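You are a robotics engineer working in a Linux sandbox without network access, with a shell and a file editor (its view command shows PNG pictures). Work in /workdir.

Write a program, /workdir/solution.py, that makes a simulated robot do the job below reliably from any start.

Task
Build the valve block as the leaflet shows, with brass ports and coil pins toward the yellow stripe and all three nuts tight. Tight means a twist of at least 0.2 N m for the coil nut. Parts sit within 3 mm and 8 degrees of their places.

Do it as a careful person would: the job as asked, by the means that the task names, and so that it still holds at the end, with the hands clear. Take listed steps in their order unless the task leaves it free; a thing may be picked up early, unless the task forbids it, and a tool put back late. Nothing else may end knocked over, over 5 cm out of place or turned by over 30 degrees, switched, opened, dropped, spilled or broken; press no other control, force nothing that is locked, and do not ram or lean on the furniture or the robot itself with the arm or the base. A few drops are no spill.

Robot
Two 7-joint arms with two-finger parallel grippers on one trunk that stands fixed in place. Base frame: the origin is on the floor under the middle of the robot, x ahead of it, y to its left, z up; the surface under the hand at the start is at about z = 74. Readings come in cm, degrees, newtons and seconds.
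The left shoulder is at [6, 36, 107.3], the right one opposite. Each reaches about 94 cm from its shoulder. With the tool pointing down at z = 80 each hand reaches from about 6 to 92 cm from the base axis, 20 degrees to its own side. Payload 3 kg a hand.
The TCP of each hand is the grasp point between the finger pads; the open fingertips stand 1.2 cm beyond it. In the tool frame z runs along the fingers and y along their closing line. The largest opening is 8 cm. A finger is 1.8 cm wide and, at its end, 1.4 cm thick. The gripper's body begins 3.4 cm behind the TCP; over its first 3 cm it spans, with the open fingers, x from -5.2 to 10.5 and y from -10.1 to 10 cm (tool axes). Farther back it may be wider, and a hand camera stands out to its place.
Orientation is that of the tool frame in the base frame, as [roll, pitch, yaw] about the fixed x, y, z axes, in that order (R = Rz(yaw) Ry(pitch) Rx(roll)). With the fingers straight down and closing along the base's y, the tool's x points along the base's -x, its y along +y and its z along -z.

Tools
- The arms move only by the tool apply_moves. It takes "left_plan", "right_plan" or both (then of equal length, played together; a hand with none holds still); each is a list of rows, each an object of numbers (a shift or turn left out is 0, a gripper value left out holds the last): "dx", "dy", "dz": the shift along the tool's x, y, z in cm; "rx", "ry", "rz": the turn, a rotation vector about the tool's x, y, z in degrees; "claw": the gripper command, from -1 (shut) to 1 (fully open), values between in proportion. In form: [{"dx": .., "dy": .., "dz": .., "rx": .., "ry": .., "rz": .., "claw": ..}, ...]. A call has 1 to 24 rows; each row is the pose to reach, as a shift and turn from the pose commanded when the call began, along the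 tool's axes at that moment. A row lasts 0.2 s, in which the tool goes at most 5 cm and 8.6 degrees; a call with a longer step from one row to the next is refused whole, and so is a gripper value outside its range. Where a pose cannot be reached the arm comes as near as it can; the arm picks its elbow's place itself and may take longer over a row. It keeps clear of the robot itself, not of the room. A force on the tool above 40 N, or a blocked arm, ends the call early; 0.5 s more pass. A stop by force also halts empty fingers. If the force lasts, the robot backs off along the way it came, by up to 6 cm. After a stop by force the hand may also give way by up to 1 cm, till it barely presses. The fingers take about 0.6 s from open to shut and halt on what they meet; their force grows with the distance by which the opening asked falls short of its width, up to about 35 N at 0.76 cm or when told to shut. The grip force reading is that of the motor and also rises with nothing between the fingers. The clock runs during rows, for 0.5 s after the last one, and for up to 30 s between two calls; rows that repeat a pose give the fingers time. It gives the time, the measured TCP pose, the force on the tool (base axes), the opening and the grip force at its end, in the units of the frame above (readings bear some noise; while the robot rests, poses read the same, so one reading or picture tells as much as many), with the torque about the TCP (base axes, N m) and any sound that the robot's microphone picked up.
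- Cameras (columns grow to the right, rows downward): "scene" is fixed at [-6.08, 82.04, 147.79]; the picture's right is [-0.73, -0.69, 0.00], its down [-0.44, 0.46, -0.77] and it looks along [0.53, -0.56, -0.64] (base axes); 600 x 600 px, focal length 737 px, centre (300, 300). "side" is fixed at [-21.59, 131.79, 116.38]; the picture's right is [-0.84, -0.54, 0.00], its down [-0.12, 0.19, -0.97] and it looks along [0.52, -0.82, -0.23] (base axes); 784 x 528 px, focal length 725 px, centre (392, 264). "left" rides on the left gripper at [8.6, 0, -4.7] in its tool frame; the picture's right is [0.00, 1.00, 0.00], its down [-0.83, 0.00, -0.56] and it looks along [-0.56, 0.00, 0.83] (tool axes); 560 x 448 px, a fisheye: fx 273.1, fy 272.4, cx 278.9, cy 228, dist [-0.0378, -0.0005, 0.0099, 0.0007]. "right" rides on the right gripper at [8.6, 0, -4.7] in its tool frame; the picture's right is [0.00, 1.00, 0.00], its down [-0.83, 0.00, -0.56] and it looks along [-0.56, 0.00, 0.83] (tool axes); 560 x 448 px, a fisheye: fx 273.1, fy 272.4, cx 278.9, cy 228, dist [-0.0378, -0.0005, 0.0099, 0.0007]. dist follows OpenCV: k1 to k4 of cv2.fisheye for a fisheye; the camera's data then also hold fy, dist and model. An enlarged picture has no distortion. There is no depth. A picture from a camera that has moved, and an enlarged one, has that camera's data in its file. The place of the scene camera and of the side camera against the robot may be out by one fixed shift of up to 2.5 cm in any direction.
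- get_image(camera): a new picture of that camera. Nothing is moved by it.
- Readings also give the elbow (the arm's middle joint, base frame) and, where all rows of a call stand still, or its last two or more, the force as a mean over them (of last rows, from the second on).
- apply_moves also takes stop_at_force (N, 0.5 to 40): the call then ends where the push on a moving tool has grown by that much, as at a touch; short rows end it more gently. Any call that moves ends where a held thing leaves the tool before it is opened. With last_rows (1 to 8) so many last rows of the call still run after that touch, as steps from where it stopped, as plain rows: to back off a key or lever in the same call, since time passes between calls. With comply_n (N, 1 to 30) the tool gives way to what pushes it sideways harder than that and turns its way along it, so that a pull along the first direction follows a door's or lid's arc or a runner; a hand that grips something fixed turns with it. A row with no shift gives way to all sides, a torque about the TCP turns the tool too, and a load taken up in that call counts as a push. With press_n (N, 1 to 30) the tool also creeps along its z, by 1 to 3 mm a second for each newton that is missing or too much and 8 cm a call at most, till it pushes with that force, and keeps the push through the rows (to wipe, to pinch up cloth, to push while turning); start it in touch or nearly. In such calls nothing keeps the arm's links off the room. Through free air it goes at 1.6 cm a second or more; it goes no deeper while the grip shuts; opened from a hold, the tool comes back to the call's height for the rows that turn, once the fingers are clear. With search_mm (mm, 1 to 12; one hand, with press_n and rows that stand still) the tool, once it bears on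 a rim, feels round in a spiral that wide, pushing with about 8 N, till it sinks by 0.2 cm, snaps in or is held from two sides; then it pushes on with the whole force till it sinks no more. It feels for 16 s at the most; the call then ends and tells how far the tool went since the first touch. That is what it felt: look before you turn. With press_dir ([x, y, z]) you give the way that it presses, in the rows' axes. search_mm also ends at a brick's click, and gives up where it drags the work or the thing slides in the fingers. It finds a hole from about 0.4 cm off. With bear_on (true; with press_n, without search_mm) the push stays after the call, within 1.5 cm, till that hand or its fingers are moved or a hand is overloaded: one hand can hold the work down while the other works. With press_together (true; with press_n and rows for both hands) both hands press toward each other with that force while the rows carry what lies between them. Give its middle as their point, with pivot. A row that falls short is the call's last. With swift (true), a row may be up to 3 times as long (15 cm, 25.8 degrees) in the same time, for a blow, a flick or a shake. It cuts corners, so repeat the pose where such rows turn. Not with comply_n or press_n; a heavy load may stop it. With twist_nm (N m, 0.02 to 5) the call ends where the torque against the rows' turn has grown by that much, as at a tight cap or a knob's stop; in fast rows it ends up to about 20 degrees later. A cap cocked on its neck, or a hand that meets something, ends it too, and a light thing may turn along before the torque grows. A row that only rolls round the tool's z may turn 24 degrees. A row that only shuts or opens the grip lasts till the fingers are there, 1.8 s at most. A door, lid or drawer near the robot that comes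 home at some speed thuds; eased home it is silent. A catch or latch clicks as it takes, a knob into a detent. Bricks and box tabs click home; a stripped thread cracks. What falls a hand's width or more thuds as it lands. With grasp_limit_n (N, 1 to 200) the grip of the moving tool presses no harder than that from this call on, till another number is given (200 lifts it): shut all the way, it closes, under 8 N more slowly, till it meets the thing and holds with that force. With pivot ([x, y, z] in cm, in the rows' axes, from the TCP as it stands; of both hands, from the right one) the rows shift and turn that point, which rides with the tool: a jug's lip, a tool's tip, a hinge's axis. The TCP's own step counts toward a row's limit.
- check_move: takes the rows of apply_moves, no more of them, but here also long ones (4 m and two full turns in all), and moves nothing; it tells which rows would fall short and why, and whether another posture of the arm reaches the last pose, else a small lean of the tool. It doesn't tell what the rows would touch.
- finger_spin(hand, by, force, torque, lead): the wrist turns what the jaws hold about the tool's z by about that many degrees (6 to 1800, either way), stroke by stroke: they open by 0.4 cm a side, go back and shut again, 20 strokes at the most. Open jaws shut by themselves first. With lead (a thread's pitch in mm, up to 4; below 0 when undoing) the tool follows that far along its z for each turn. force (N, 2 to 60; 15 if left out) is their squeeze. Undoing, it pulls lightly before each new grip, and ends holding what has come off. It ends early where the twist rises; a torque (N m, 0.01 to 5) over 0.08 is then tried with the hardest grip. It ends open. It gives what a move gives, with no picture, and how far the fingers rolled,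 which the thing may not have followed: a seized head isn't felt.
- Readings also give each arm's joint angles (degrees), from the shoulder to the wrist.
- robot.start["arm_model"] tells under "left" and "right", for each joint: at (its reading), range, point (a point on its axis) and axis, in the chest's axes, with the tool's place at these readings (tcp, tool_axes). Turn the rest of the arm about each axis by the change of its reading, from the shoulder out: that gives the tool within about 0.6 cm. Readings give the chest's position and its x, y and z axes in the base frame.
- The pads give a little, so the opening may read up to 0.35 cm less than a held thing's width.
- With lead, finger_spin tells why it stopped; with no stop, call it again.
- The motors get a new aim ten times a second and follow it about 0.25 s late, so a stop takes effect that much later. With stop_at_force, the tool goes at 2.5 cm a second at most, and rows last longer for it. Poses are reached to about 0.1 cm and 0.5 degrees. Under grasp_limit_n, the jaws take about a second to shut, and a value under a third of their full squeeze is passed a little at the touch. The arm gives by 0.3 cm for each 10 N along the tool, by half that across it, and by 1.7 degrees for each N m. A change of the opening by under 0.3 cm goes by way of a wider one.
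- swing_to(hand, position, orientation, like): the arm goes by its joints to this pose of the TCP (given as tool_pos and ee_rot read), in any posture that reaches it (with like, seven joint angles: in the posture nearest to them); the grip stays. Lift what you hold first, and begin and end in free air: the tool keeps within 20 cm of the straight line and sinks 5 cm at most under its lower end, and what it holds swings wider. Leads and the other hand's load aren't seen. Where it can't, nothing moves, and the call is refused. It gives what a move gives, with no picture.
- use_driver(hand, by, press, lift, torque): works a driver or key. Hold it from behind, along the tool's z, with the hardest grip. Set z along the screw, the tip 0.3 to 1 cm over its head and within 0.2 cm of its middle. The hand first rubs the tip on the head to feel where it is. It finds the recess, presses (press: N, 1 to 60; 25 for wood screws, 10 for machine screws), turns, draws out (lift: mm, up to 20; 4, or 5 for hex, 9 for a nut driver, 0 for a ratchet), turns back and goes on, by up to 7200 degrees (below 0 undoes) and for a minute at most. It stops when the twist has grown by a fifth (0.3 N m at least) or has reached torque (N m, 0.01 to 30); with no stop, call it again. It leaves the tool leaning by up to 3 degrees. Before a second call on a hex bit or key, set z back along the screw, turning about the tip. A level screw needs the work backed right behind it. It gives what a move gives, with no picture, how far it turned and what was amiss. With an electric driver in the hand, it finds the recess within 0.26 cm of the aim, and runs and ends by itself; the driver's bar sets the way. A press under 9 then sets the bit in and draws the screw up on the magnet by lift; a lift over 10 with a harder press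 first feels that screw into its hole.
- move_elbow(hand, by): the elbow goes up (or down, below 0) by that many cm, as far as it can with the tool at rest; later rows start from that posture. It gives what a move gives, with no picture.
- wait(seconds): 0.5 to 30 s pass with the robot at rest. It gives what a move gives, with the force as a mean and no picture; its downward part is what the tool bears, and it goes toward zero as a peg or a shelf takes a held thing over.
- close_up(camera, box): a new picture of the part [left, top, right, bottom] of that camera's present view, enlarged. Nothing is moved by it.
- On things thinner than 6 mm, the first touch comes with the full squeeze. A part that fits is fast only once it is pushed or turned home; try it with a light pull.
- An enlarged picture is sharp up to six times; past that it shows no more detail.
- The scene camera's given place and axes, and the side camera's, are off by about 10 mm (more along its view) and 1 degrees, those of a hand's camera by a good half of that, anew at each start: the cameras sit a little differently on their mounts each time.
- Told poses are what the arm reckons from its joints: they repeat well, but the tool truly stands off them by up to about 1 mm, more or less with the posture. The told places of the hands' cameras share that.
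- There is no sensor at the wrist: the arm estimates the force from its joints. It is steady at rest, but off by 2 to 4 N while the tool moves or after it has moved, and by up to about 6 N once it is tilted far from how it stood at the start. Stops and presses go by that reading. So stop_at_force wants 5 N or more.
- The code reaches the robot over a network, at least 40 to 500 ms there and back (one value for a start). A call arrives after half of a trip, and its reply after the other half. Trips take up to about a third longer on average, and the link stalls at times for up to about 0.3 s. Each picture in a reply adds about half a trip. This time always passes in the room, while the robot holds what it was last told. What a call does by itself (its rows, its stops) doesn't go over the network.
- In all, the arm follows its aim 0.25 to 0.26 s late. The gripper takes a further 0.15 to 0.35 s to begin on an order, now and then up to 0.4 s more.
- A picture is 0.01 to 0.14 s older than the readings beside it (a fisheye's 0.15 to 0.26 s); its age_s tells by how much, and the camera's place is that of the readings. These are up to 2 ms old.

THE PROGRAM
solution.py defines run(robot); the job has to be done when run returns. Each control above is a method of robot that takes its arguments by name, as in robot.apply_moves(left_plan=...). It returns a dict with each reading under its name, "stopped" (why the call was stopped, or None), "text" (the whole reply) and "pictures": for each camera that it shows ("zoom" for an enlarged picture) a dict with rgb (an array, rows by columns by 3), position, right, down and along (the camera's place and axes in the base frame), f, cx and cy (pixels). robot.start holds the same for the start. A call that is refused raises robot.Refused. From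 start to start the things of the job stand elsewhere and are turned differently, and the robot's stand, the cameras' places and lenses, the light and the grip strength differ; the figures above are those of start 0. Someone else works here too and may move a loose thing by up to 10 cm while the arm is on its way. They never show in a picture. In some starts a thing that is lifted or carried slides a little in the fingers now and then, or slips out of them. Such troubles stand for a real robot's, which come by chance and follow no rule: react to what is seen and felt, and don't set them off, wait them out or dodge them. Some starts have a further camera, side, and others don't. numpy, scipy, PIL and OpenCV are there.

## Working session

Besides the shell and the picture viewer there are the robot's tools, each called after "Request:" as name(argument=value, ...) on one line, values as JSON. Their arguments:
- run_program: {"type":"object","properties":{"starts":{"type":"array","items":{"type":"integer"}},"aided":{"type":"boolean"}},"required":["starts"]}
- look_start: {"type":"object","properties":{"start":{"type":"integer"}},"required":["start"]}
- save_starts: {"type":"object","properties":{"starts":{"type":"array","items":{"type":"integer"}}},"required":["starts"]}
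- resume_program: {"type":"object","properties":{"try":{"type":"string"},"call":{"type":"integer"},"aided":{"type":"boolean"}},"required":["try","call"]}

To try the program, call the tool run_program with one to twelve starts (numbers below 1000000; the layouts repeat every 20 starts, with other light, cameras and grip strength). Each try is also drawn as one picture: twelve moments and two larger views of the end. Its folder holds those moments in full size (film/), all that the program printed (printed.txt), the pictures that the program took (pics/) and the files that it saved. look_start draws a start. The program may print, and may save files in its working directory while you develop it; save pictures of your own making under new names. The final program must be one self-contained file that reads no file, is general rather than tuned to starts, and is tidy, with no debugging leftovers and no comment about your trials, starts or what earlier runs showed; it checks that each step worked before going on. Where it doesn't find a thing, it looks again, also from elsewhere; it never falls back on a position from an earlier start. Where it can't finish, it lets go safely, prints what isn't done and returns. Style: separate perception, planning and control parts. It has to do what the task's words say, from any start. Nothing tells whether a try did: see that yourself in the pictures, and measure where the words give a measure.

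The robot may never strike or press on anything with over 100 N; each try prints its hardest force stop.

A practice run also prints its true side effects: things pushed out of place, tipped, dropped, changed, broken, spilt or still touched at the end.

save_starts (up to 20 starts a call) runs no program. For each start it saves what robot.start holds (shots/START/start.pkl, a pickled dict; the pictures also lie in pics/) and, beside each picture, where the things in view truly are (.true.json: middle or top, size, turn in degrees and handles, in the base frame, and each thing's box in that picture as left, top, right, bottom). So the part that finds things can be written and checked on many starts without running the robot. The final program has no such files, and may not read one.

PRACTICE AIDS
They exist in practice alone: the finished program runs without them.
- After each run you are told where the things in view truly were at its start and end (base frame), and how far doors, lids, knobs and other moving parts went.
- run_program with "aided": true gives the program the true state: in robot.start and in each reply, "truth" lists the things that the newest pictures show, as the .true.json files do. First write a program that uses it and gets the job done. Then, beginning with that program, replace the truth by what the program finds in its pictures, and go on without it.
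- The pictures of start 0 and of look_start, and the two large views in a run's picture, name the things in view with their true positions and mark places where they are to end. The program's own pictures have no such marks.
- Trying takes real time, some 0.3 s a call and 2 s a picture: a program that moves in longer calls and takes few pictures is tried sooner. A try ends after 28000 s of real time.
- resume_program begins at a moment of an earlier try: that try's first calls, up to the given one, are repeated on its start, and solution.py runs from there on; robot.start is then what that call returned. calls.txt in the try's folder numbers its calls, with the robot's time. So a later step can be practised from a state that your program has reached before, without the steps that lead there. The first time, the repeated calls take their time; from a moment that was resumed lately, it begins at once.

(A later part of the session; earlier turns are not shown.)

```bash
cd /workdir && sed -n 1,420p src/b_see.py
```

```text
# ======================================================================================
# Perception
# ======================================================================================

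# How redness, blueness and lightness change on the way into a solid of that colour.
EDGE_SIGNS = {"green": (-0.6, -0.2, 0), "red": (0.6, 0, 0), "blue": (-0.3, 0.6, 0),
              "yellow": (0.1, -1.0, 0), "metal": (-0.8, 2.0, 0), "black": (0, 0.5, -0.7)}


def ramp(values, zero, one):
    return np.clip((values - zero) / (one - zero), 0, 1)


def tones(rgb):
    """Log redness, blueness and lightness of each pixel."""
    smooth = cv2.GaussianBlur(rgb.astype(np.float32), (0, 0), 0.8) + 8
    red, green, blue = np.log(smooth).transpose(2, 0, 1)
    return np.dstack([red - green, blue - green, np.log(smooth.mean(2))])


def table_tone(rgb):
    """The commonest warm hue of a picture of the table."""
    pixels = tones(rgb).reshape(-1, 3)
    pixels = pixels[pixels[:, 0] - pixels[:, 1] > 0.08]
    hue = np.median(pixels[:, :2], 0)
    for _ in range(5):
        hue = np.median(pixels[norm(pixels[:, :2] - hue, axis=1) < 0.06, :2], 0)
    return hue


def largest_patch(mask):
    _, labels, stats, _ = cv2.connectedComponentsWithStats(cv2.morphologyEx(mask.astype(np.uint8), cv2.MORPH_OPEN, None))
    if len(stats) < 2:
        raise Failure("the table is out of sight")
    return labels == 1 + stats[1:, cv2.CC_STAT_AREA].argmax()


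def camera_pose(picture):
    pose = shift(*picture["position"])
    pose[:3, :3] = Rotation.from_matrix(np.c_[picture["right"], picture["down"], picture["along"]]).as_matrix()
    return pose


class View:
    """A picture, with the pose of its camera and its tones told from the table's."""

    def __init__(self, picture, mount, table_hue):
        self.pose, self.mount = camera_pose(picture), mount
        self.focal = np.array([picture["f"], picture.get("fy", picture["f"])])
        self.centre = np.array([picture["cx"], picture["cy"]])
        self.distortion = picture["dist"] if picture.get("model") == "fisheye" else None
        self.tones = tones(picture["rgb"])
        self.tones[..., :2] -= table_hue
        table = norm(self.tones[..., :2], axis=2) < 0.06
        self.tones[..., 2] -= np.median(self.tones[table if table.mean() > 0.02 else ..., 2])
        self.hidden = np.zeros(table.shape, np.uint8)

    @property
    def eye(self):
        return self.pose[:3, 3]

    def corrected(self, mount_error):
        view = copy.copy(self)
        view.mount = self.mount @ mount_error
        view.pose = view.mount @ inv(self.mount) @ self.pose
        return view

    def bent(self, angle):
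        return angle * np.polyval([*self.distortion[::-1], 1], angle ** 2)

    def project(self, points):
        local = (np.asarray(points) - self.eye) @ self.pose[:3, :3]
        across, depth = local[..., :2], local[..., 2:]
        if self.distortion is None:
            return across / np.maximum(depth, 0.5) * self.focal + self.centre
        radius = norm(across, axis=-1, keepdims=True) + 1e-9
        return across / radius * self.bent(np.arctan2(radius, depth)) * self.focal + self.centre

    def rays(self, pixels):
        across = (np.asarray(pixels) - self.centre) / self.focal
        if self.distortion is not None:
            angles, radius = np.linspace(0, 1.5, 300), norm(across, axis=-1, keepdims=True) + 1e-9
            across = across / radius * np.tan(np.interp(radius, self.bent(angles), angles))
        return np.insert(across, 2, 1, axis=-1) @ self.pose[:3, :3].T

    def on_level(self, pixel, height):
        """The point at that height which a pixel shows."""
        ray = self.rays(pixel)
        return self.eye + ray * (height - self.eye[2]) / min(ray[2], -1e-3)

    def pixels_per_cm(self, point):
        return self.focal[0] / norm(point - self.eye)

    def without(self, boxes):
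        """This view, leaving out what the boxes cover."""
        height, width = self.hidden.shape
        rays = self.rays(np.dstack(np.meshgrid(np.arange(0.5, width, 2), np.arange(0.5, height, 2))))
        covered = np.zeros(rays.shape[:2], np.uint8)
        for item in boxes:
            eye, half = moved(inv(item.pose), self.eye), item.half + item.radius + 0.1
            local = np.moveaxis(rays @ item.pose[:3, :3], -1, 0) + 1e-12
            middle, spread = -eye[:, None, None] / local, half[:, None, None] / abs(local)
            covered |= np.maximum((middle - spread).max(0), 0) < (middle + spread).min(0)
        view = copy.copy(self)
        view.hidden = self.hidden | cv2.resize(covered, (width, height), interpolation=cv2.INTER_NEAREST)
        return view

    def table_outline(self):
        return cv2.convexHull(cv2.findNonZero(largest_patch(self.likeness("table") > 0.5).astype(np.uint8)))

    def likeness(self, colour):
        """From 0 to 1, how well each pixel has that colour."""
        red, blue, light = self.tones.transpose(2, 0, 1)
        if colour == "hole":
            return 1 - self.likeness("green")
        if colour == "metal":
            return 0.5 + 0.3 * self.likeness("grey")
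        if colour == "ink":
            return ramp(light, 0.0, -0.3)
        if colour == "table":
            return ramp(np.hypot(red, blue), 0.1, 0.04) * ramp(light, -1.5, -1.1)
        if colour == "green":
            return ramp(red, -0.2, -0.45) * ramp(blue, 0.2, 0.05)
        if colour == "blue":
            return ramp(blue, 0.3, 0.5) * ramp(red, -0.2, -0.4)
        if colour == "red":
            return ramp(red, 0.3, 0.6) * ramp(blue, -0.3, -0.1)
        if colour == "yellow":
            return ramp(blue, -0.1, -0.28) * ramp(red, -0.3, -0.15) * ramp(red, 0.7, 0.5)
        plain = ramp(blue, 0.02, 0.08) * ramp(blue, 0.5, 0.35) * ramp(abs(red + 0.05), 0.35, 0.2)
        if colour == "black":
            very_dark = ramp(light, -0.9, -1.3) * ramp(np.hypot(red, blue - 0.1), 0.4, 0.25)
            return np.maximum(plain * ramp(light, -0.1, -0.5), very_dark)
        return plain * ramp(light, -1.0, -0.5)


def sample(image, pixels, outside=0):
    pixels = np.asarray(pixels, np.float32)
    values = cv2.remap(image, pixels.reshape(len(pixels), -1, 2), None, cv2.INTER_LINEAR, borderValue=outside)
    return values.reshape(pixels.shape[:-1] + image.shape[2:])


def outlines(view, model, pose):
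    """The shapes of a model, hindmost first, each with its outline in pixels and in the model.

    A model is a list of groups of convex solids: a base, then stacks that stand on it in a row along x.
    """
    eye = moved(inv(pose), view.eye)
    for group in [model[0], *sorted(model[1:], key=lambda group: -abs(round(middle_of([group])[0], 1) - eye[0]))]:
        for solid in sorted(group, key=lambda solid: -norm(solid.points.mean(0) - eye)):
            for shape in [solid, *(mark for mark in solid.marks if mark.normal @ (eye - mark.points[0]) > 0.5)]:
                pixels = view.project(moved(pose, shape.points))
                hull = cv2.convexHull(pixels.astype(np.float32), returnPoints=False).ravel()
                yield shape, pixels[hull], shape.points[hull]


def fill(image, polygon, value):
    cv2.fillConvexPoly(image, np.round(polygon * 8).astype(np.int32), value, shift=3)


def edge_directions(image):
    """Two layers that agree between two pictures where both have an edge running the same way."""
    image = cv2.GaussianBlur(image.astype(np.float32), (0, 0), 0.7)
    dx, dy = (np.atleast_3d(cv2.Sobel(image, -1, 1 - k, k)) / 4 for k in (0, 1))
    energy = (dx ** 2 + dy ** 2).sum(2) + 1e-9
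    weight = ramp(np.sqrt(energy), 0.04, 0.16) / energy
    return [(dx ** 2 - dy ** 2).sum(2) * weight, 2 * (dx * dy).sum(2) * weight]


Match = namedtuple("Match", "score quality pose")


def match_model(view, model, poses, radius, colour=None, detail=9.0):
    """Slides the model's picture at each pose by up to `radius` to where its colours and edges agree best.

    The score is the area explained, and the quality its share of what could be explained.
    More of `colour` right round the model counts against it.
    """
    middle = middle_of(model)
    scale = view.pixels_per_cm(moved(poses[0], middle))
    shrink = max(1, round(scale / detail))
    reach, border, rim = int(radius * scale / shrink) + 1, 250, int(0.7 * scale / shrink) + 2
    names = sorted({shape.colour for group in model for solid in group for shape in (solid, *solid.marks)} - {None})

    def reduced(image):
        return cv2.resize(image.astype(np.float32), None, fx=1 / shrink, fy=1 / shrink, interpolation=cv2.INTER_AREA)

    shown = cv2.erode(reduced(view.hidden == 0), None)
    votes = [reduced(2 * view.likeness(name) - 1) for name in names] + edge_directions(reduced(view.tones * (2, 2, 1)))
    votes = [np.pad(vote * shown, border) for vote in votes + ([reduced(view.likeness(colour))] if colour else [])]
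    matches = [Match(0.0, 0.0, poses[0])]
    for pose in poses:
        shapes = [(shape, (pixels + 0.5) / shrink - 0.5 + border) for shape, pixels, _ in outlines(view, model, pose)]
        every = np.concatenate([pixels for _, pixels in shapes])
        low, high = every.min(0).astype(int) - rim, every.max(0).astype(int) + rim + 2
        if low.min() < reach or (high + reach > votes[0].shape[::-1]).any():
            continue
        labels = np.zeros((high - low)[::-1], np.uint8)
        for shape, pixels in shapes:
            fill(labels, pixels - low, (names + [None]).index(shape.colour) + 1)
        masks = [labels == index + 1 for index in range(len(names) + 1)]
        templates = masks[:-1] + [1.5 * layer for layer in edge_directions(0.2 * np.dstack(masks))]
        most = sum(mask.sum() for mask in masks[:-1]) + np.hypot(*templates[-2:]).sum()
        distance = cv2.distanceTransform((labels == 0).astype(np.uint8), cv2.DIST_L2, 3)
        templates.append(-0.5 * ((distance > 1) & (distance <= rim)))
        window = np.s_[low[1] - reach:high[1] + reach, low[0] - reach:high[0] + reach]
        scores = sum(cv2.matchTemplate(vote[window], template.astype(np.float32), cv2.TM_CCORR)
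                     for vote, template in zip(votes, templates))
        _, best, _, where = cv2.minMaxLoc(scores)
        centre = moved(pose, middle)
        target = view.on_level(view.project(centre) + (np.array(where) - reach) * shrink, centre[2])
        matches.append(Match(best * (shrink / scale) ** 2, best / most, shift(*(target - centre)) @ pose))
    return max(matches, key=lambda match: match.score)


def locate(view, model, pose, radius, spin, depth=0.0, **options):
    """The best match within a radius of a pose, turned by up to `spin` and nearer or farther by up to `depth`."""
    middle, steps = middle_of(model), int(np.ceil(spin / 12))
    for _ in range(2):
        ray = view.eye - moved(pose, middle)
        poses = [shift(*ray / norm(ray) * nearer) @ pose @ shift(*middle) @ turn("z", yaw) @ shift(*-middle)
                 for yaw in sorted(np.linspace(-spin, spin, 2 * steps + 1), key=abs)
                 for nearer in sorted(set(np.linspace(-depth, depth, 5)), key=abs)]
        match = match_model(view, model, poses, radius, **options)
        pose, radius, depth = match.pose, max(0.5, radius / 3), depth * 0.4
        spin, steps = 0.6 * spin / max(steps, 1), min(steps, 2)
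    return match


def search(view, kind, height, model=None):
    """A match for each patch in a view that has the colour and about the size of that kind of thing."""
    model = model or kind.model
    mask = ((view.likeness(kind.colour) > 0.5) & (view.hidden == 0)).astype(np.uint8)
    _, _, stats, centres = cv2.connectedComponentsWithStats(cv2.morphologyEx(mask, cv2.MORPH_OPEN, None))
    footprint, table = np.prod((kind.high - kind.low)[:2]), view.table_outline()
    for area, centre in zip(stats[1:, cv2.CC_STAT_AREA], centres[1:]):
        point = view.on_level(centre, height + kind.middle[2])
        on_table = within_work_area(point) and cv2.pointPolygonTest(table, centre, False) > 0
        if on_table and 0.15 < area / view.pixels_per_cm(point) ** 2 / footprint < 3.5:
            yield locate(view, model, shift(*(point - kind.middle)), 0.5 * np.sqrt(footprint),
                         0 if kind is NUT else 180, colour=kind.colour)


def within_work_area(point):
    return 15 < point[0] < 105 and -60 < point[1] < 80


def table_map(views):
    """A grid of points a cm apart at the table's height, and which of them show the bare table."""
    grid = np.dstack(np.broadcast_arrays(*np.meshgrid(np.arange(15.0, 90), np.arange(-60.0, 65)), TABLE))
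    bare = np.max([sample(np.float32(view.likeness("table") * (view.hidden == 0)), view.project(grid))
                   for view in views], 0) > 0.5
    return grid, largest_patch(bare)


def leaflet_spots():
    """Points that show paper, print and bare table, in the frame of the leaflet's lower edge."""
    def on_sheet(*lines):
        points = np.concatenate([np.linspace(start, end, count) for start, end, count in lines])
        return moved(turn("x", -LEAFLET_LEAN), np.insert(points, 1, 0, axis=1))

    return {"grey": on_sheet(((-20, 1.6), (20, 1.6), 16), ((-20.5, 3), (-20.5, 12), 4), ((20.5, 3), (20.5, 12), 4),
                             ((4, 6), (4, 12), 3), ((7, 11), (18, 11), 4), ((7, 3.3), (18, 3.3), 4)),
            "ink": on_sheet(((-8, 6), (1, 3.5), 6), ((-6.5, 9.5), (1, 8), 3), ((7, 5.8), (17, 5.8), 5),
                            ((7, 8.3), (17, 8.3), 5)),
            "table": np.r_[np.linspace((-22, -1.5, 0), (22, -1.5, 0), 16), corners((-23, -0.5, 0), (23, 1, 0))]}


def find_leaflet(views):
    """The leaflet's pose, from a coarse and a fine search over all the views."""
    centre, span, step = np.array([78.0, 10.0, -90.0]), np.array([26.0, 40.0, 28.0]), np.array([1.3, 2.0, 4.0])
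    for _ in range(2):
        axes = [np.arange(c - s, c + s + d / 2, d) for c, s, d in zip(centre, span, step)]
        grid = np.stack(np.meshgrid(*axes), -1).reshape(-1, 3)
        turns = Rotation.from_euler("z", grid[:, 2:], degrees=True).as_matrix()
        votes = np.zeros((len(grid), 2))
        for colour, spots in leaflet_spots().items():
            points = np.einsum("nij,kj->nki", turns, spots) + (grid * (1, 1, 0) + TABLE * UP)[:, None]
            for view in views:
                image = np.dstack([2 * view.likeness(colour) - 1, np.ones_like(view.hidden)])
                image[view.hidden > 0] = 0
                votes += sample(image.astype(np.float32), view.project(points)).sum(1)
        best = votes[:, 0].argmax()
        centre, span, step = grid[best], step, step / 4
    score, shown = votes[best]
    if score < 0.5 * max(shown, 80):
        raise Failure("the leaflet was not found")
    return shift(*centre[:2], TABLE) @ turn("z", centre[2])


def read_leaflet(views, pose):
    """The bodies of the leaflet's finished block, station by station."""
    cells = moved(pose @ turn("x", -LEAFLET_LEAN), [ring(cell, 1.2, 1) for cell in LEAFLET_BODIES])
    hues = [sample(view.tones, view.project(cells)).mean(1)[:, :2] for view in views
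            if not sample(view.hidden, view.project(cells), 1).any()]
    if not hues:
        raise Failure("the leaflet's picture is hidden")
    fits = np.mean(hues, 0) @ np.transpose([EDGE_SIGNS[kind.colour][:2] for kind in BODIES])
    ranked = sorted((fits[range(3), order].sum(), order) for order in itertools.permutations(range(3)))
    if ranked[-1][0] < ranked[-2][0] + 0.15:
        raise Failure("the leaflet's colours are unclear")
    return [BODIES[index] for index in ranked[-1][1]]


class Edges:
    """Points on a model's outlines, each paired with the edge next to it in the picture."""

    def __init__(self, view, model, pose, reach):
        self.view = view
        covered, rows = view.hidden.copy(), [np.zeros((0, 11))]
        for shape, pixels, points in reversed(list(outlines(view, model, pose))):
            if shape.weight and len(pixels) > 2:
                rows.append(self.visible_samples(shape, pixels, points, covered))
            if isinstance(shape, Solid):
                fill(covered, pixels, 1)
                cv2.polylines(covered, [np.round(pixels).astype(np.int32)], True, 1, 3)
        points, pixels, normals, signs, weights = np.split(np.concatenate(rows), [3, 5, 7, 10], axis=1)
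        if len(points) < 12:
            raise Failure("the thing is out of sight")
        self.cm_per_pixel = (moved(pose, points) - view.eye) @ view.pose[:3, 2] / view.focal[0]
        offsets, strength = self.find(pixels, normals, signs, max(3, int(reach / np.median(self.cm_per_pixel))))
        self.points, self.normals, self.targets = points, normals, pixels + offsets[:, None] * normals
        self.expected = weights.ravel()
        self.weights = self.expected * ramp(strength, 0.04, 0.12)

    @staticmethod
    def visible_samples(shape, pixels, points, covered):
        steps = np.roll(pixels, -1, 0) - pixels
        lengths = norm(steps, axis=1) + 1e-9
        ends = np.cumsum(lengths)
        along = np.linspace(0, ends[-1], max(8, int(ends[-1] / 5)), endpoint=False)
        side = np.searchsorted(ends, along, side="right")
        share = (1 - (ends[side] - along) / lengths[side])[:, None]
        at = pixels[side] + share * steps[side]
        sign = EDGE_SIGNS.get(shape.colour if isinstance(shape, Solid) else None, (0, 0, 0))
        rows = np.c_[points[side] + share * (np.roll(points, -1, 0) - points)[side], at,
                     steps[side][:, ::-1] * (1, -1) / lengths[side, None], np.tile([*sign, shape.weight], (len(at), 1))]
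        inside = (at > 8).all(1) & (at < np.array(covered.shape[::-1]) - 9).all(1)
        return rows[inside & (sample(covered, at) == 0)]

    def find(self, pixels, normals, signs, reach):
        """Offset and strength of the best edge along each outward normal."""
        offsets = np.arange(-reach - 2, reach + 3)
        lines = pixels[:, None] + offsets[:, None] * normals[:, None]
        tangents = normals[:, None, ::-1] * (1, -1)
        profile = np.mean([sample(self.view.tones, lines + step * tangents) for step in (-2, 0, 2)], 0)
        change = profile[:, :-2] - profile[:, 2:]
        strength = np.where(signs.any(1)[:, None], np.einsum("ijk,ik->ij", change, signs), norm(change, axis=2))
        before, here, after = strength[:, :-2], strength[:, 1:-1], strength[:, 2:]
        peaks = np.where((here >= before) & (here > after), np.maximum(here, 0), 0)
        best = np.arange(len(peaks)), (peaks * np.exp(-(offsets[2:-2] / reach) ** 2)).argmax(1)
        between = 0.5 * (after - before)[best] / np.maximum((2 * here - before - after)[best], 1e-6)
        return offsets[2:-2][best[1]] + np.clip(between, -0.5, 0.5), peaks[best]

    def errors(self, pose):
        misses = self.view.project(moved(pose, self.points)) - self.targets
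        return np.einsum("ij,ij->i", misses, self.normals) * self.cm_per_pixel

    def residuals(self, pose, tolerance):
        """Weighted errors in which far misses count for little."""
        errors = self.errors(pose) / tolerance
        return np.sign(errors) * np.sqrt(self.weights * np.log1p(errors ** 2))

    def agreement(self, pose):
        """The share of the outlines that has an edge right on it."""
        close = abs(self.errors(pose)) < np.maximum(0.05, 1.2 * self.cm_per_pixel)
        return self.weights[close].sum() / self.expected.sum()


Fit = namedtuple("Fit", "agreement pose")
LYING = (1.0, 1.0, 0.04, 0, 0, 20.0)


def fit_edges(view, model, pose, play=LYING, axes=np.eye(4), reaches=(0.35, 0.25, 0.15, 0.1, 0.07)):
    """Refines a pose on the picture's edges; `play` is how far it may shift along and turn about `axes`."""
    play = np.array(play, float)
    pivot = axes.copy()
    pivot[:3, 3] = moved(pose, middle_of(model))
    local, values = inv(pivot) @ pose, np.zeros((play > 0).sum())

    def posed(values):
        vector = np.zeros(6)
        vector[play > 0] = values
        return pivot @ to_pose(vector * play) @ local

    for reach in reaches:
        edges = Edges(view, model, posed(values), reach)
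        values = least_squares(lambda v: np.r_[edges.residuals(posed(v), reach / 3), 4 * v], values,
                               xtol=1e-4, ftol=1e-4).x
    return Fit(edges.agreement(posed(values)), posed(values))


def calibrate(sightings, model, pose):
    """The error of a camera's mount that lets all its views of one thing agree, and that thing's fit.

    Each sighting is a view with the pose at which the thing seems to be in it.
    """
    play = np.r_[np.ones(6), 3, 3, 0.05, 20, np.tile([0.05, 0.05, 0.05, 0.07, 0.07, 0.07], len(sightings))]
    values = np.zeros(len(play))

    def thing(values):
        x, y, z, yaw = (values * play)[6:10]
        return pose @ shift(x, y, z) @ turn("z", yaw)

    def as_seen(values):
        mount_error, arm_errors = (values * play)[:6], (values * play)[10:].reshape(-1, 6)
        return [view.mount @ inv(view.mount @ to_pose(mount_error + arm_error)) @ thing(values)
                for (view, _), arm_error in zip(sightings, arm_errors)]

    seen = [guess for _, guess in sightings]
    for reach, tolerance in ((0.08, 3.0), (0.08, 0.3), (0.1, 0.04), (0.08, 0.025)):
        edges = [Edges(view, model, guess, reach) for (view, _), guess in zip(sightings, seen)]
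        values = least_squares(
            lambda v: np.concatenate([0.1 / tolerance * v, *(e.residuals(p, tolerance) for e, p in zip(edges, as_seen(v)))]),
            values, xtol=1e-4, ftol=1e-5).x
        if tolerance < 1:
            seen = as_seen(values)
    return to_pose(values[:6]), Fit(min(e.agreement(guess) for e, guess in zip(edges, seen)), thing(values))
```

```bash
cd /workdir && sed -n 420,620p src/b_see.py; cat src/c_kin.py
```

```text
    return to_pose(values[:6]), Fit(min(e.agreement(guess) for e, guess in zip(edges, seen)), thing(values))


class HandCamera:
    """The camera on a gripper. Its views leave out the hand."""

    def __init__(self, robot, arm):
        self.robot, self.arm = robot, arm
        picture = robot.start["pictures"][arm.side]
        self.told_mount = inv(arm.pose) @ camera_pose(picture)
        self.error = np.eye(4)
        self.table_hue = table_tone(picture["rgb"])
        self.lens = View(picture, camera_pose(picture), self.table_hue)

    @property
    def mount(self):
        return self.told_mount @ self.error

    def view(self, picture):
        view = View(picture, self.arm.pose @ self.told_mount, self.table_hue).corrected(self.error)
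        return view.without(hand_boxes(self.arm.width + 0.35, self.arm.pose)[:7])

    def wide(self):
        return self.view(self.robot.get_image(camera=self.arm.side)["pictures"][self.arm.side])

    def zoom(self, point, radius):
        local = moved(inv(self.arm.pose @ self.mount), point)
        size = np.array(self.lens.hidden.shape[::-1])
        half = min(self.lens.focal[0] * np.arctan(radius / norm(local)), size.min() / 2)
        centre = np.clip(self.lens.project(moved(self.lens.pose, local)), half, size - half)
        frame = np.r_[centre - half, centre + half].astype(int).tolist()
        return self.view(self.robot.close_up(camera=self.arm.side, box=frame)["pictures"]["zoom"])


class Thing:
    def __init__(self, kind, pose, quality=1.0):
        self.kind, self.pose, self.quality = kind, pose, quality

    @property
    def middle(self):
        return moved(self.pose, self.kind.middle)

    def box(self, margin=0.0):
        return box(self.kind.low - margin, self.kind.high + margin, self.pose)


class Bench:
    """What is known of the table and the things on it."""

    def __init__(self):
        self.leaflet = self.manifold = None
        self.stacks = [[] for _ in STATIONS]
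        self.loose, self.walls, self.not_found = [], [], []
        self.bare_spots = np.zeros((0, 3))

    def seat(self, station, kind):
        return self.manifold @ station_pose(station, SEAT[kind.layer])

    def leaflet_boxes(self):
        if self.leaflet is None:
            return []
        boxes = [box((-21, 0, 0), (21, 1, 29.7), self.leaflet @ turn("x", -LEAFLET_LEAN))]
        boxes += [box((-21, height * np.tan(np.radians(LEAFLET_LEAN)), 0), (21, 19.3, height), self.leaflet)
                  for height in (5, 10, 16)]
        return [item._replace(radius=1.0) for item in boxes]

    def block_boxes(self):
        if self.manifold is None:
            return []
        boxes = [box((-8.5, -3.2, 0), (8.5, 3.2, BLOCK_TOP), self.manifold),
                 box((-9.4, -0.9, 0), (10.6, 0.9, 2.3), self.manifold)]
        for station, stack in enumerate(self.stacks):
            post = box((-0.4, -0.4, 0), (0.4, 0.4, POST_TOP - 0.15), self.manifold @ station_pose(station, 0))
            boxes += [post._replace(radius=0.15)] + [box(solid.points.min(0), solid.points.max(0), self.seat(station, kind))
                                                     for kind in stack for solid in kind.model[0]]
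        return boxes

    def fixed_boxes(self):
        return self.leaflet_boxes() + self.walls

    def obstacles(self, but=None):
        return self.fixed_boxes() + self.block_boxes() + [thing.box() for thing in self.loose if thing is not but]

    def find_fixtures(self, views):
        """Finds the leaflet and the manifold in views of the whole table."""
        self.leaflet, model, matches = find_leaflet(views), block_model(self.stacks), []
        for view in (view.without(self.leaflet_boxes()) for view in views):
            if any(self.stacks):
                matches.append(locate(view, model, locate(view, model, self.manifold, 12, 48, detail=4).pose, 2, 8))
            else:
                matches += search(view, MANIFOLD, TABLE)
        best = max(matches, key=lambda match: match.quality, default=None)
        if not best or best.quality < 0.4:
            raise Failure("the manifold was not found")
        self.manifold = best.pose

    def find_parts(self, views, held=()):
        """Finds the parts that are neither fitted nor held, and bare places on the table."""
        self.loose, known = [], self.leaflet_boxes() + [item._replace(radius=0.3) for item in self.block_boxes()]
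        rest, elsewhere = views, sum(self.stacks, list(held))
        for kind in (PLATE, *BODIES, COIL, NUT):
            wanted = (1 if kind in BODIES else len(STATIONS)) - elsewhere.count(kind)
            if wanted:
                rest = [view.without(known) for view in rest]
                found = self.candidates(rest, kind)[:wanted]
                self.loose += found
                known = [thing.box(0.2) for thing in found]
        self.find_bare_spots(views)

    def candidates(self, views, kind):
        """What may be parts of a kind, the likeliest first. Those that a close look did not bear out count less."""
        things, found = [Thing(kind, match.pose, match.quality) for view in views
                         for match in search(view, kind, resting_heights(kind)[0])], []
        for thing in things:
            thing.quality -= 0.1 * sum(other.kind is kind and norm(other.middle - thing.middle) < 2.4
                                       for other in self.not_found)
        for thing in sorted(things, key=lambda thing: -thing.quality):
            if thing.quality > 0.33 and all(norm(thing.middle - other.middle) > 2.4 for other in found):
                found.append(thing)
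        return found

    def find_walls(self, views):
        """Places the wall and its pillar, which stand by the table's near right corner."""
        grid, bare = table_map(views)
        right = grid[np.argmax(bare.sum(1) > 20), 0, 1]
        front = grid[0, np.argmax(bare[grid[:, 0, 1] < right + 40].sum(0) > 15), 0]
        corner = shift(front, right, TABLE)
        self.walls = [box((3, -40, 0), (80, -11.5, 90), corner), box((6, -40, 0), (16, -7.7, 90), corner)]

    def find_bare_spots(self, views):
        grid, bare = table_map(views)
        for thing in self.loose:
            if thing.pose[2, 3] < TABLE + 0.5:
                bare |= norm(grid - thing.middle, axis=2) < norm(thing.box().half) + 1
        depth = cv2.distanceTransform(np.pad(bare, 1).astype(np.uint8), cv2.DIST_L2, 5)[1:-1, 1:-1]
        self.bare_spots = grid[::3, ::3][depth[::3, ::3] > 7]

    def sight_manifold(self, view):
        """Measures the manifold's pose from close by."""
        model = block_model(self.stacks)
        fit = fit_edges(view, model, locate(view, model, level(self.manifold), 2.0, 6).pose)
        if fit.agreement < 0.5:
            raise Failure("the manifold is not where it was")
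        self.manifold = fit.pose

    def sight_part(self, view, thing):
        """Measures a loose part's pose from close by."""
        kind, fits = thing.kind, []
        view = view.without(self.block_boxes())
        for height in resting_heights(kind):
            match = locate(view, kind.model, level(thing.pose, height), 2.5, 0 if kind is NUT else 180, colour=kind.colour)
            if match.quality > 0.4:
                fits.append(fit_edges(view, kind.model, match.pose))
        best = max(fits, key=lambda fit: fit.agreement, default=None)
        if not best or best.agreement < 0.55:
            self.not_found.append(thing)
            raise Failure(f"the {kind.name} is not where it was")
        thing.pose = best.pose

    def sight_on_post(self, view, kind, station):
        """The pose of a part on a station's post, told from its seat, or None if there is none."""
        seat = self.seat(station, kind)
        heights = np.arange(0, POST_TOP - SEAT[kind.layer] + 0.1, 0.2)
        match = match_model(view, kind.model, [seat @ shift(z=height) @ turn("z", yaw) for height in heights
                                               for yaw in (0, -7, 7, -15, 15)], 0.0)
        if match.quality < 0.3:
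            return None
        top = match.pose[2, 3] + kind.high[2]
        post = box((-0.6, -0.6, min(top - TABLE, POST_TOP)), (0.6, 0.6, POST_TOP), self.manifold @ station_pose(station, 0))
        start = shift(*(seat - match.pose)[:2, 3]) @ match.pose
        fit = fit_edges(view.without([post] if top < TABLE + POST_TOP else []), kind.model, start, (0.03, 0.03, 1, 0, 0, 20))
        return inv(seat) @ fit.pose if fit.agreement > 0.4 else None


def resting_heights(kind):
    return (TABLE + REST_HEIGHT, TABLE) if kind is PLATE else (TABLE,)


def sight_bare_manifold(view, pose):
    """Where the manifold, which may lie either way round, seems to be to a camera that is not calibrated."""
    match = max((locate(view, MANIFOLD.model, pose @ turn("z", yaw), 3.5, 4, depth=2, detail=7) for yaw in (0, 180)),
                key=lambda match: match.score)
    return fit_edges(view, MANIFOLD.model, match.pose, (2, 2, 2, 2, 2, 20))


def sight_in_hand(view, kind, hand, pose):
    """The pose in the hand's frame of a part that is held between the pads, at about that pose."""
    tilted = [hand @ turn("y", tilt) @ pose for tilt in (0, -6, 6, -14, 14)]
    fit = fit_edges(view, kind.model, match_model(view, kind.model, tilted, 1.0).pose, (0.6, 0.2, 0.6, 0, 6, 0), hand)
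    if fit.agreement < 0.5:
        raise Failure(f"the {kind.name} does not lie in the hand as it should")
    return inv(hand) @ fit.pose


# ======================================================================================
# Planning
# ======================================================================================

TRAVEL_HEIGHT = TABLE + 14.0


def surface_points(boxes, spacing):
    points = []
    for item in boxes:
        axes = [np.linspace(-1, 1, int(np.ceil(2 * half / spacing)) + 1) for half in item.half]
        grid = np.stack(np.meshgrid(*axes), -1).reshape(-1, 3)
        points.append(moved(item.pose, grid[abs(grid).max(1) == 1] * item.half))
    return np.concatenate(points)


@functools.cache
def hand_points(opening):
    boxes = hand_boxes(opening)
    fine, coarse = surface_points(boxes, 0.8), surface_points(boxes, 2.5)
    return np.r_[fine[fine[:, 2] > -7.5], coarse[coarse[:, 2] <= -7.5]]


def clearance(points, obstacles, most=10.0):
    """The least distance from the points to the obstacles, counted up to `most`."""
    low, high = points.min(0), points.max(0)
    for item in obstacles:
        centre = item.pose[:3, 3]
        if norm(centre - np.clip(centre, low, high)) - norm(item.half) - item.radius < most:
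            outside = np.maximum(abs((points - centre) @ item.pose[:3, :3]) - item.half, 0)
            most = min(most, np.sqrt(np.einsum("ij,ij->i", outside, outside).min()) - item.radius)
    return most


def hand_clearance(pose, opening, obstacles, most=4.0):
    return clearance(moved(pose, hand_points(round(opening, 1))), obstacles, most)


def lowest_point(pose, opening):
    return moved(pose, hand_points(round(opening, 1)))[:, 2].min()


class Chain:
    """The kinematics of one arm."""

    LINK_RADIUS = 5.8
    ELBOW_ROOM = 3.5

    def __init__(self, start, side):
        model = start["arm_model"][side]
        chest = shift(*start["chest position"])
        chest[:3, :3] = np.transpose(start["chest axes"])
        self.outward = 1.0 if side == "left" else -1.0
        self.zero = np.array(model["at"])
        self.low, self.high = np.transpose(model["range"])
        self.points = moved(chest, model["point"])
        self.axes = np.array(model["axis"]) @ chest[:3, :3].T
        self.tool = chest @ shift(*model["tcp"])
        self.tool[:3, :3] = Rotation.from_matrix(chest[:3, :3] @ np.transpose(model["tool_axes"])).as_matrix()
        self.shoulder = self.points[0]
        self.walls = []

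    def forward(self, joints):
        """The tool's pose, and a point and the axis of each joint."""
        pose, points, axes = np.eye(4), [], []
        for point, axis, angle in zip(self.points, self.axes, np.radians(joints - self.zero)):
            points.append(pose[:3, :3] @ point + pose[:3, 3])
            axes.append(pose[:3, :3] @ axis)
            pose[:3, :3] = pose[:3, :3] @ cv2.Rodrigues(axis * angle)[0]
            pose[:3, 3] = points[-1] - pose[:3, :3] @ point
        return pose @ self.tool, np.array(points), np.array(axes)

    def solve(self, goal, joints, keep_swivel=False):
        """The joint angles nearest to `joints` that give the pose, or None."""
        weights = np.array([1, 1, 0.1 if keep_swivel else 1, 1, 1, 1, 1])
        for _ in range(30):
            pose, points, axes = self.forward(joints)
            twist = cv2.Rodrigues(goal[:3, :3] @ pose[:3, :3].T)[0].ravel()
            error = np.r_[(goal[:3, 3] - pose[:3, 3]) / 40, twist]
            if norm(error) < 2e-3:
                return joints
            jacobian = np.c_[np.cross(axes, pose[:3, 3] - points) / 40, axes].T * weights
            step = weights * (jacobian.T @ np.linalg.solve(jacobian @ jacobian.T + 1e-4 * np.eye(6), error))
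            joints = joints + np.degrees(step) / max(1.0, abs(step).max() / 0.5)
        return None

    def slack(self, joints):
        """About how many degrees a posture keeps from its limits, a stretched elbow and the walls on the right."""
        if joints is None:
            return -np.inf
        room = np.inf
        if self.outward < 0:
            balls = self.forearm(joints)
            room = min(self.ELBOW_ROOM + balls[0, 1] - self.shoulder[1], clearance(balls, self.walls) - self.LINK_RADIUS)
        return min((joints - self.low).min(), (self.high - joints).min(), joints[3] - 34, 2.5 * room)

    def posture(self, pose):
        """The posture for a pose with the elbow as high as may be, or None where it is not within easy reach."""
        offset = pose[:3, 3] - self.shoulder
        roll = self.outward * self.describe(pose)[5] - 45
        if norm(offset - 21 * pose[:3, 2]) > 80:
            return None
        for swivel in (0, -15, 15, -30, 30, -50, 50):
            seed = np.array([-self.outward * heading(offset) - swivel, 30, swivel, 110, 0, 40, roll])
            joints = self.solve(pose, seed, keep_swivel=True)
            if joints is None or self.slack(joints) > 6:
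                return joints
        return None

    def forearm(self, joints):
        """The centres of balls that cover the forearm, with the wide elbow and the bulge at the wrist."""
        _, points, axes = self.forward(joints)
        centres = np.linspace(points[3], points[4], 8)
        return np.r_[centres, centres[0] + axes[3] * [[-5.3], [5.3]], centres[-3:] + axes[5] * [[5.0], [6.5], [7.0]]]

    def describe(self, pose):
        """Position, lean and the wrist's roll from the middle of its range."""
        axis = np.cross(-UP, pose[:3, 2])
        lean = axis / max(norm(axis), 1e-9) * np.degrees(np.arctan2(norm(axis), -pose[2, 2]))
        yaw = heading(-to_pose(np.r_[0, 0, 0, -lean])[:3, :3] @ pose[:3, 0])
        roll = wrapped(yaw - heading(pose[:3, 3] - self.shoulder) + 45 * self.outward)
        return np.r_[pose[:3, 3], lean[:2], roll]

    def compose(self, values):
        yaw = values[5] + heading(values[:3] - self.shoulder) - 45 * self.outward
        return to_pose(np.r_[values[:5], 0]) @ hand_pose((0, 0, 0), yaw)

    def line(self, start, goal, step=4.5):
        """Poses along a straight line, with the wrist rolling the way that it is able to."""
        a, b = self.describe(start), self.describe(goal)
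        count = max(1, int(np.ceil(norm(b[:3] - a[:3]) / step)))
        while True:
            poses = [self.compose(values) for values in np.linspace(a, b, count + 1)]
            largest = max(gap(p, q)[1] for p, q in zip(poses, poses[1:]))
            if largest <= 8.2:
                return poses[1:]
            count = int(np.ceil(count * largest / 8.0))


Leg = namedtuple("Leg", "posture poses")


def plan_postures(chain, joints, poses, obstacles):
    """Splits a path into legs, with a change of the elbow's place between them where one is needed."""
    legs, least = [Leg(None, [])], min(2.0, chain.slack(joints) - 1)
    for before, pose in zip(poses, poses[1:]):
        after = chain.solve(pose, joints)
        if chain.slack(after) < least:
            after = chain.posture(pose)
            change = None if after is None else chain.solve(before, after)
            if chain.slack(change) < least or abs(change - joints).max() > 90:
                return None
            legs.append(Leg(change, []))
        if clearance(chain.forearm(after), obstacles) < chain.LINK_RADIUS + 1:
            return None
        legs[-1].poses.append(pose)
        joints = after
    final = chain.posture(poses[-1])
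    return legs + ([Leg(final, [])] if final is not None and 20 < abs(final - joints).max() < 90 else [])


def plan_route(chain, joints, start, goal, opening, obstacles):
    """Legs that lead up, across and down to the goal, clear of the obstacles."""
    margin = min(2.5, *(hand_clearance(raised(pose, height), opening, obstacles) - 0.3
                        for pose in (start, goal) for height in (0, 3, 6)))

    def over(pose, height, back):
        return shift(-back, 0, max(0.0, height - pose[2, 3])) @ pose

    detours = itertools.product((0, 8, 18), (0, 10, -12, 22), (0, 10, -12, 22))
    for lift, back_start, back_goal in sorted(detours, key=lambda detour: abs(np.array(detour)).sum()):
        height = TRAVEL_HEIGHT + lift
        stops = [start, over(start, height, 0), over(start, height, back_start),
                 over(goal, height, back_goal), over(goal, height, 0), goal]
        poses = [pose for a, b in zip(stops, stops[1:]) if not near(a, b, 1e-3, 1e-3) for pose in chain.line(a, b)]
        if all(hand_clearance(pose, opening, obstacles) >= max(margin, 0.1) for pose in poses):
            legs = plan_postures(chain, joints, [start, *poses], obstacles)
            if legs:
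                return legs
    raise Failure("no clear way for the arm")
```

```bash
cd /workdir && cat src/d_plan.py src/e_ctl.py
```

```text
OPEN, AJAR, SHUT = 4.4, 3.6, 0.0
LOOK_HEIGHT = 6.0
# Where the TCP goes on each part (along it, and above its underside), and how far it may be let fall.
GRIP_POINT = {"plate": (-3.2, 1.15), "body": (-1.0, 2.4), "coil": (0.0, 2.2), "nut": (0.0, 1.5)}
MOST_FALL = {"plate": 0.75, "body": 0.35, "coil": 0.15, "nut": 0.05}

Grasp = namedtuple("Grasp", "cost arm yaw pitch twist opening")
Transfer = namedtuple("Transfer", "thing grasp relay")
Tightening = namedtuple("Tightening", "turner first_yaw stroke holder path opening")


def grip_pose(thing, yaw, pitch):
    """The hand's pose in the frame of a part."""
    along, height = GRIP_POINT[thing.kind.layer]
    grip = hand_pose((0, along if yaw % 180 or thing.kind is NUT else thing.kind.middle[1] - 0.4, height), yaw, pitch)
    tips = thing.pose[2, 3] + lowest_point(grip, OPEN)
    return raised(grip, max(0.0, TABLE + (0.1 if thing.kind is PLATE else 0.3) - tips))


class Planner:
    """Chooses hands, grips and places from what is known of the bench."""

    def __init__(self, bench, arms):
        self.bench, self.arms = bench, arms
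        self.setbacks = []

    @staticmethod
    def accessible(arm, pose, opening, obstacles, margin=0.4):
        """Whether the hand can come straight down to the pose."""
        heights = (0, 1.5, 3, 4.5, LOOK_HEIGHT, max(LOOK_HEIGHT, TRAVEL_HEIGHT - pose[2, 3]))
        return (all(hand_clearance(raised(pose, height), opening, obstacles) > margin for height in heights)
                and all(arm.chain.posture(raised(pose, height)) is not None for height in (0, heights[-1])))

    def grasps(self, thing, square):
        """The ways to take a part, the best first. A grasp that is not square turns the part as it shuts."""
        yaws = range(0, 360, 30) if thing.kind is NUT else (90, 270) if square else (90, 270, 0, 180)
        twists = (0,) if square or thing.kind is NUT else (0, -15, 15, -30, 30)
        steepest = 24 if not square else 0 if thing.kind in (PLATE, NUT) else 18
        pitches = range(-steepest, steepest + 1, 6)
        grasps = []
        for arm, yaw, pitch, twist in itertools.product(self.arms, yaws, pitches, twists):
            crosswise = thing.kind is not NUT and yaw % 180 == 0
            width = thing.kind.high[1] - thing.kind.low[1] + 1.2 if crosswise else OPEN
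            values = arm.chain.describe(thing.pose @ hand_pose((0, 0, 0), yaw + twist))
            cost = (abs(pitch) / 8 + abs(twist) / 10 + 5 * crosswise + (values[5] / 150) ** 2
                    + abs(values[1] - arm.chain.shoulder[1]) / 40 + (thing.kind is PLATE and yaw == 90)
                    + 2 * self.setbacks.count((thing.kind, arm, yaw)) + 3 * (thing.quality < 0.5))
            grasps.append(Grasp(cost, arm, yaw, pitch, twist, min(8.0, width + abs(twist) / 25)))
        return sorted(grasps, key=lambda grasp: grasp.cost)

    def can_take(self, thing, grasp, obstacles):
        pose = thing.pose @ grip_pose(thing, grasp.yaw + grasp.twist, grasp.pitch)
        return self.accessible(grasp.arm, pose, grasp.opening, obstacles)

    def release_height(self, kind, station, grip):
        """How far above its seat the hand has to let a part go, or None where that is too far."""
        seated, boxes = self.bench.seat(station, kind) @ grip, self.bench.block_boxes()
        return next((height for height in np.arange(0.04, MOST_FALL[kind.layer], 0.05)
                     if hand_clearance(raised(seated, height), AJAR, boxes) > 0.1), None)

    def can_fit(self, arm, kind, station, grip):
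        pose = self.bench.seat(station, kind) @ grip
        sweep = (0, 45, 90, 135, 170) if kind is NUT else (0,)
        return (arm.chain.describe(pose)[5] - sweep[-1] > -150
                and all(self.accessible(arm, pose @ turn("z", roll), AJAR, self.bench.fixed_boxes()) for roll in sweep)
                and self.release_height(kind, station, grip) is not None)

    def direct_grasp(self, thing, station, obstacles):
        return next((grasp for grasp in self.grasps(thing, square=True) if self.can_take(thing, grasp, obstacles)
                     and self.can_fit(grasp.arm, thing.kind, station, grip_pose(thing, grasp.yaw, grasp.pitch))), None)

    def places(self, thing, arm, grip, opening):
        """Poses at which an arm can set a part down, the handiest first."""
        obstacles, spots = self.bench.obstacles(but=thing), self.bench.bare_spots
        costs = norm(spots - thing.middle, axis=1) + 1.5 * norm(spots - (48, 10 * arm.chain.outward, TABLE), axis=1)
        clear = (spot for spot in spots[costs.argsort()] if clearance(spot[None], obstacles) > 7)
        for spot in itertools.islice(clear, 0, 60, 3):
            for yaw in sorted(range(-150, 181, 30), key=abs):
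                pose = shift(*spot) @ turn("z", heading(thing.pose[:3, 0]) + yaw) @ shift(0, -thing.kind.middle[1])
                if self.accessible(arm, pose @ grip, opening, obstacles, 1.0):
                    yield pose

    def transfer(self, kind, station):
        """A part and a grasp that bring it to the station, or else to a place from which that can be done."""
        things = [thing for thing in self.bench.loose if thing.kind is kind]
        if not things:
            raise Failure(f"no {kind.name} was found")
        direct = [Transfer(thing, self.direct_grasp(thing, station, self.bench.obstacles(but=thing)), None)
                  for thing in things]
        if any(plan.grasp for plan in direct):
            return min((plan for plan in direct if plan.grasp), key=lambda plan: plan.grasp.cost)
        for thing in things:
            obstacles = self.bench.obstacles(but=thing)
            possible = (grasp for grasp in self.grasps(thing, square=False) if self.can_take(thing, grasp, obstacles))
            for grasp in itertools.islice(possible, 4):
                for pose in self.places(thing, grasp.arm, grip_pose(thing, grasp.yaw, grasp.pitch), grasp.opening):
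                    if all(self.direct_grasp(Thing(kind, pose @ turn("z", yaw)), station, obstacles) for yaw in (-8, 8)):
                        return Transfer(thing, grasp, pose)
        raise Failure(f"no hand can get at the {kind.name}")

    def viewpoint(self, arm, point, roll, pitch, distance):
        """A pose from which a hand's camera looks at a point, with about that pitch, or None."""
        obstacles = self.bench.obstacles()
        for change in (0, -12, 12, -24):
            pose = arm.chain.compose(np.r_[point, 0, 0, roll]) @ turn("y", pitch + change)
            camera = pose @ arm.camera.mount
            pose = shift(*(point - distance * camera[:3, 2] - camera[:3, 3])) @ pose
            pose = raised(pose, max(0.0, TRAVEL_HEIGHT - 1.5 - lowest_point(pose, OPEN)))
            if hand_clearance(pose, OPEN, obstacles) > 1.8 and arm.chain.posture(pose) is not None:
                return pose
        return None

    def nut_grip(self, station):
        return moved(self.bench.seat(station, NUT), (0, *GRIP_POINT["nut"]))

    def sweep(self, arm, station, obstacles, margin):
        """The yaw at which the longest free tightening stroke on a nut begins, and its length."""
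        point = self.nut_grip(station)
        poses = [arm.chain.compose(np.r_[point, 0, 0, roll]) for roll in range(140, -141, -10)]
        joints = arm.chain.posture(poses[len(poses) // 2])
        if joints is None or clearance(arm.chain.forearm(joints), obstacles) < Chain.LINK_RADIUS + margin:
            return 0.0, 0.0
        runs = itertools.groupby(poses, lambda pose: hand_clearance(pose, AJAR, obstacles, 3) > margin)
        longest = max((list(run) for free, run in runs if free), key=len, default=poses[:1])
        spare = max(0, len(longest) - 18)
        return heading(-longest[spare // 2][:3, 0]), 10.0 * (len(longest) - spare - 1)

    def tightenings(self, station):
        """Ways to tighten a nut while the other hand keeps the manifold from turning along, the best first."""
        bench, short = self.bench, []
        others = bench.fixed_boxes() + bench.block_boxes()[1:] + [thing.box(0.3) for thing in bench.loose]
        for path, opening in itertools.chain(nut_holds(station), corner_stops(station)):
            poses = [bench.manifold @ step for step in path]
            if any(hand_clearance(pose, opening, others, 0.4) < 0.3 for pose in poses[::-1]):
                continue
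            for turner, holder in itertools.permutations(self.arms):
                joints = holder.chain.posture(poses[-1])
                if joints is None or holder.chain.posture(poses[0]) is None:
                    continue
                room = arm_boxes(holder.chain, joints, poses[-1], opening) + bench.fixed_boxes()
                plan = Tightening(turner, *self.sweep(turner, station, room, 2.0), holder, path, opening)
                middle = hand_pose(self.nut_grip(station), plan.first_yaw - plan.stroke / 2)
                if plan.stroke >= 30 and self.accessible(turner, middle, AJAR, room, 2.0):
                    if plan.stroke >= 70:
                        yield plan
                    else:
                        short.append(plan)
        yield from sorted(short, key=lambda plan: -plan.stroke)


def nut_holds(station):
    """Paths in the manifold's frame, with their openings, that lead round the nut at the other end."""
    if STATIONS[station]:
        for pitch, yaw in itertools.product((45, 30, -30, 60), range(0, 360, 15)):
            hold = hand_pose((-STATIONS[station], POST_Y, 0), yaw, pitch) @ shift(z=-0.5)
            tips = moved(hold, corners((-0.9, 0, 1.2), (0.9, 0, 1.2)))[:, 2].min()
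            hold = raised(hold, SEAT["nut"] + 0.35 - tips)
            yield [raised(hold, height) for height in (6, 4, 2, 0)], OPEN + 0.4


def corner_stops(station):
    """Paths in the manifold's frame that set shut fingertips in the way of a corner that would swing round."""
    for lean, end in itertools.product((25, 15, 35, 45, 55), (1, -1)):
        if end * STATIONS[station] <= 0:
            for pose in fingertip_poses(lean):
                stop = shift(7.7, -3.3) @ pose
                path = [shift(1, -1, height) @ stop for height in (12, 9, 6, 4, 2, 0)] + [stop]
                yield [turn("z", 90 - 90 * end) @ step for step in path], SHUT


@functools.cache
def fingertip_poses(lean):
    """Poses of a shut hand of that lean whose fingertips touch a low wall at y = 0, from x = 0 on."""
    poses = []
    for way, yaw in itertools.product(range(-120, 46, 15), range(0, 360, 15)):
        pose = turn("z", way) @ turn("y", lean) @ hand_pose((0, 0, 0), yaw)
        points = moved(pose, hand_points(SHUT))
        floor = points[norm(points, axis=1) < 3, 2].min() - 1.3
        low = points[points[:, 2] < floor + BLOCK_TOP + 0.1]
        touching = low[low[:, 1] > low[:, 1].max() - 0.1]
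        if points[:, 2].min() > floor + 0.8 and norm(touching, axis=1).max() < 3:
            poses.append(shift(-touching[:, 0].min(), -low[:, 1].max(), -floor) @ pose)
    return poses


def arm_boxes(chain, joints, pose, opening):
    """The room that an arm takes up."""
    links = [Box(shift(*point), np.zeros(3), chain.LINK_RADIUS) for point in chain.forearm(joints)]
    return hand_boxes(opening, pose) + links


# ======================================================================================
# Control
# ======================================================================================

TOUCH = 7.0


class Arm:
    """One arm with its gripper and camera."""

    def __init__(self, robot, side, readings):
        self.robot, self.side, self.readings = robot, side, readings
        self.chain = Chain(robot.start, side)
        self.aim = self.pose
        self.camera = HandCamera(robot, self)
        self.load = None

    def reading(self, name):
        return np.array(self.readings[f"{self.side}_{name}"], float)

    @property
    def pose(self):
        pose = shift(*self.reading("tool_pos"))
        pose[:3, :3] = Rotation.from_euler("xyz", self.reading("ee_rot"), degrees=True).as_matrix()
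        return pose

    @property
    def joints(self):
        return self.reading("joint angles")

    @property
    def width(self):
        return float(self.reading("width"))

    def boxes(self):
        return arm_boxes(self.chain, self.joints, self.pose, self.width)

    def load_boxes(self):
        return [Thing(self.load.kind, self.pose @ self.load.pose).box(0.3)] if self.load else []

    def follow(self, poses, opening=None, **options):
        """Moves through the poses, and tells why it stopped if it did."""
        for first in range(0, len(poses), 21):
            batch = poses[first:first + 21]
            rows = [dict(zip(("dx", "dy", "dz", "rx", "ry", "rz"), to_vector(inv(self.aim) @ pose).round(4).tolist()))
                    for pose in batch]
            if opening is not None:
                rows[0]["claw"] = opening / 4 - 1
            reply = self.robot.apply_moves(**{self.side + "_plan": rows}, **options)
            self.readings.update(reply)
            self.aim = batch[-1]
            if reply["stopped"] or not near(self.aim, self.pose, 0.9, 2.5):
                self.aim = self.pose
                return reply["stopped"] or "it fell short"
        return None

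    def move(self, poses, opening=None, **options):
        stopped = self.follow(poses, opening, **options)
        if stopped:
            raise Failure(f"the {self.side} arm stopped: {stopped}")

    def slide(self, goal, step=2.0, **options):
        self.move(self.chain.line(self.aim, goal, step), **options)

    def rise(self, height):
        if height > self.aim[2, 3]:
            goal = level(self.aim, height)
            self.move([*self.chain.line(self.aim, goal, 1.2), goal])

    def lower(self, goal, step=0.5, gain=0.7):
        """Goes down to a pose or to a touch, making up for how far the arm has strayed; tells how far short it ended."""
        stray = to_vector(inv(self.pose) @ level(goal, self.pose[2, 3]))
        start = self.aim @ to_pose(gain * stray)
        poses = self.chain.line(start, raised(start, goal[2, 3] - self.pose[2, 3]), step)
        stopped = self.follow(poses, stop_at_force=TOUCH)
        self.check_load()
        return self.pose[2, 3] - goal[2, 3] if stopped else 0.0

    def line_up(self, goal, first, second):
        """Comes down over a pose by way of two heights, so that the arm strays no more from the second on."""
        self.slide(raised(goal, first), 1.0)
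        if self.lower(raised(goal, second), gain=1.0) > 0.3:
            raise Failure(f"the {self.side} hand met something on its way down")

    def stir(self, radius):
        """Goes once round a small level circle."""
        self.move([shift(*point) @ self.aim for point in ring((0, 0, 0), 2 * radius)[::3]] + [self.aim] * 2)

    def grip(self, opening):
        self.follow([self.aim], opening)

    def check_load(self):
        if self.load and self.width < 2.0:
            raise Failure(f"the {self.load.kind.name} slipped from the hand")

    def change_posture(self, goal):
        """Swings the elbow round in small steps while the hand stays."""
        pose, start = self.pose, self.joints
        position, orientation = self.reading("tool_pos").tolist(), self.reading("ee_rot").tolist()
        for between in np.linspace(start, goal, int(abs(goal - start).max() / 20) + 2)[1:]:
            like = self.chain.solve(pose, between)
            if like is not None:
                self.readings.update(self.robot.swing_to(hand=self.side, position=position, orientation=orientation,
                                                         like=like.tolist()))
                self.aim = pose

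    def lift_elbow(self):
        self.readings.update(self.robot.move_elbow(hand=self.side, by=30))

    def travel(self, goal, obstacles, opening=None):
        width = max(self.width, opening or 0.0)
        for leg in plan_route(self.chain, self.joints, self.aim, goal, width, obstacles):
            if leg.posture is not None:
                self.change_posture(leg.posture)
            self.move([*leg.poses, *(leg.poses[-1:] or [self.aim])], opening)
        if not near(self.aim, self.pose, 0.25, 0.8):
            self.aim = self.pose
        self.check_load()

    def roll(self, angle, step=22.0, opening=None, **options):
        """Sets the grip, then rolls the hand about its axis."""
        angles = np.linspace(0, angle, int(abs(angle) / step) + 2)
        return self.follow([self.aim @ turn("z", part) for part in angles], opening, **options)
```

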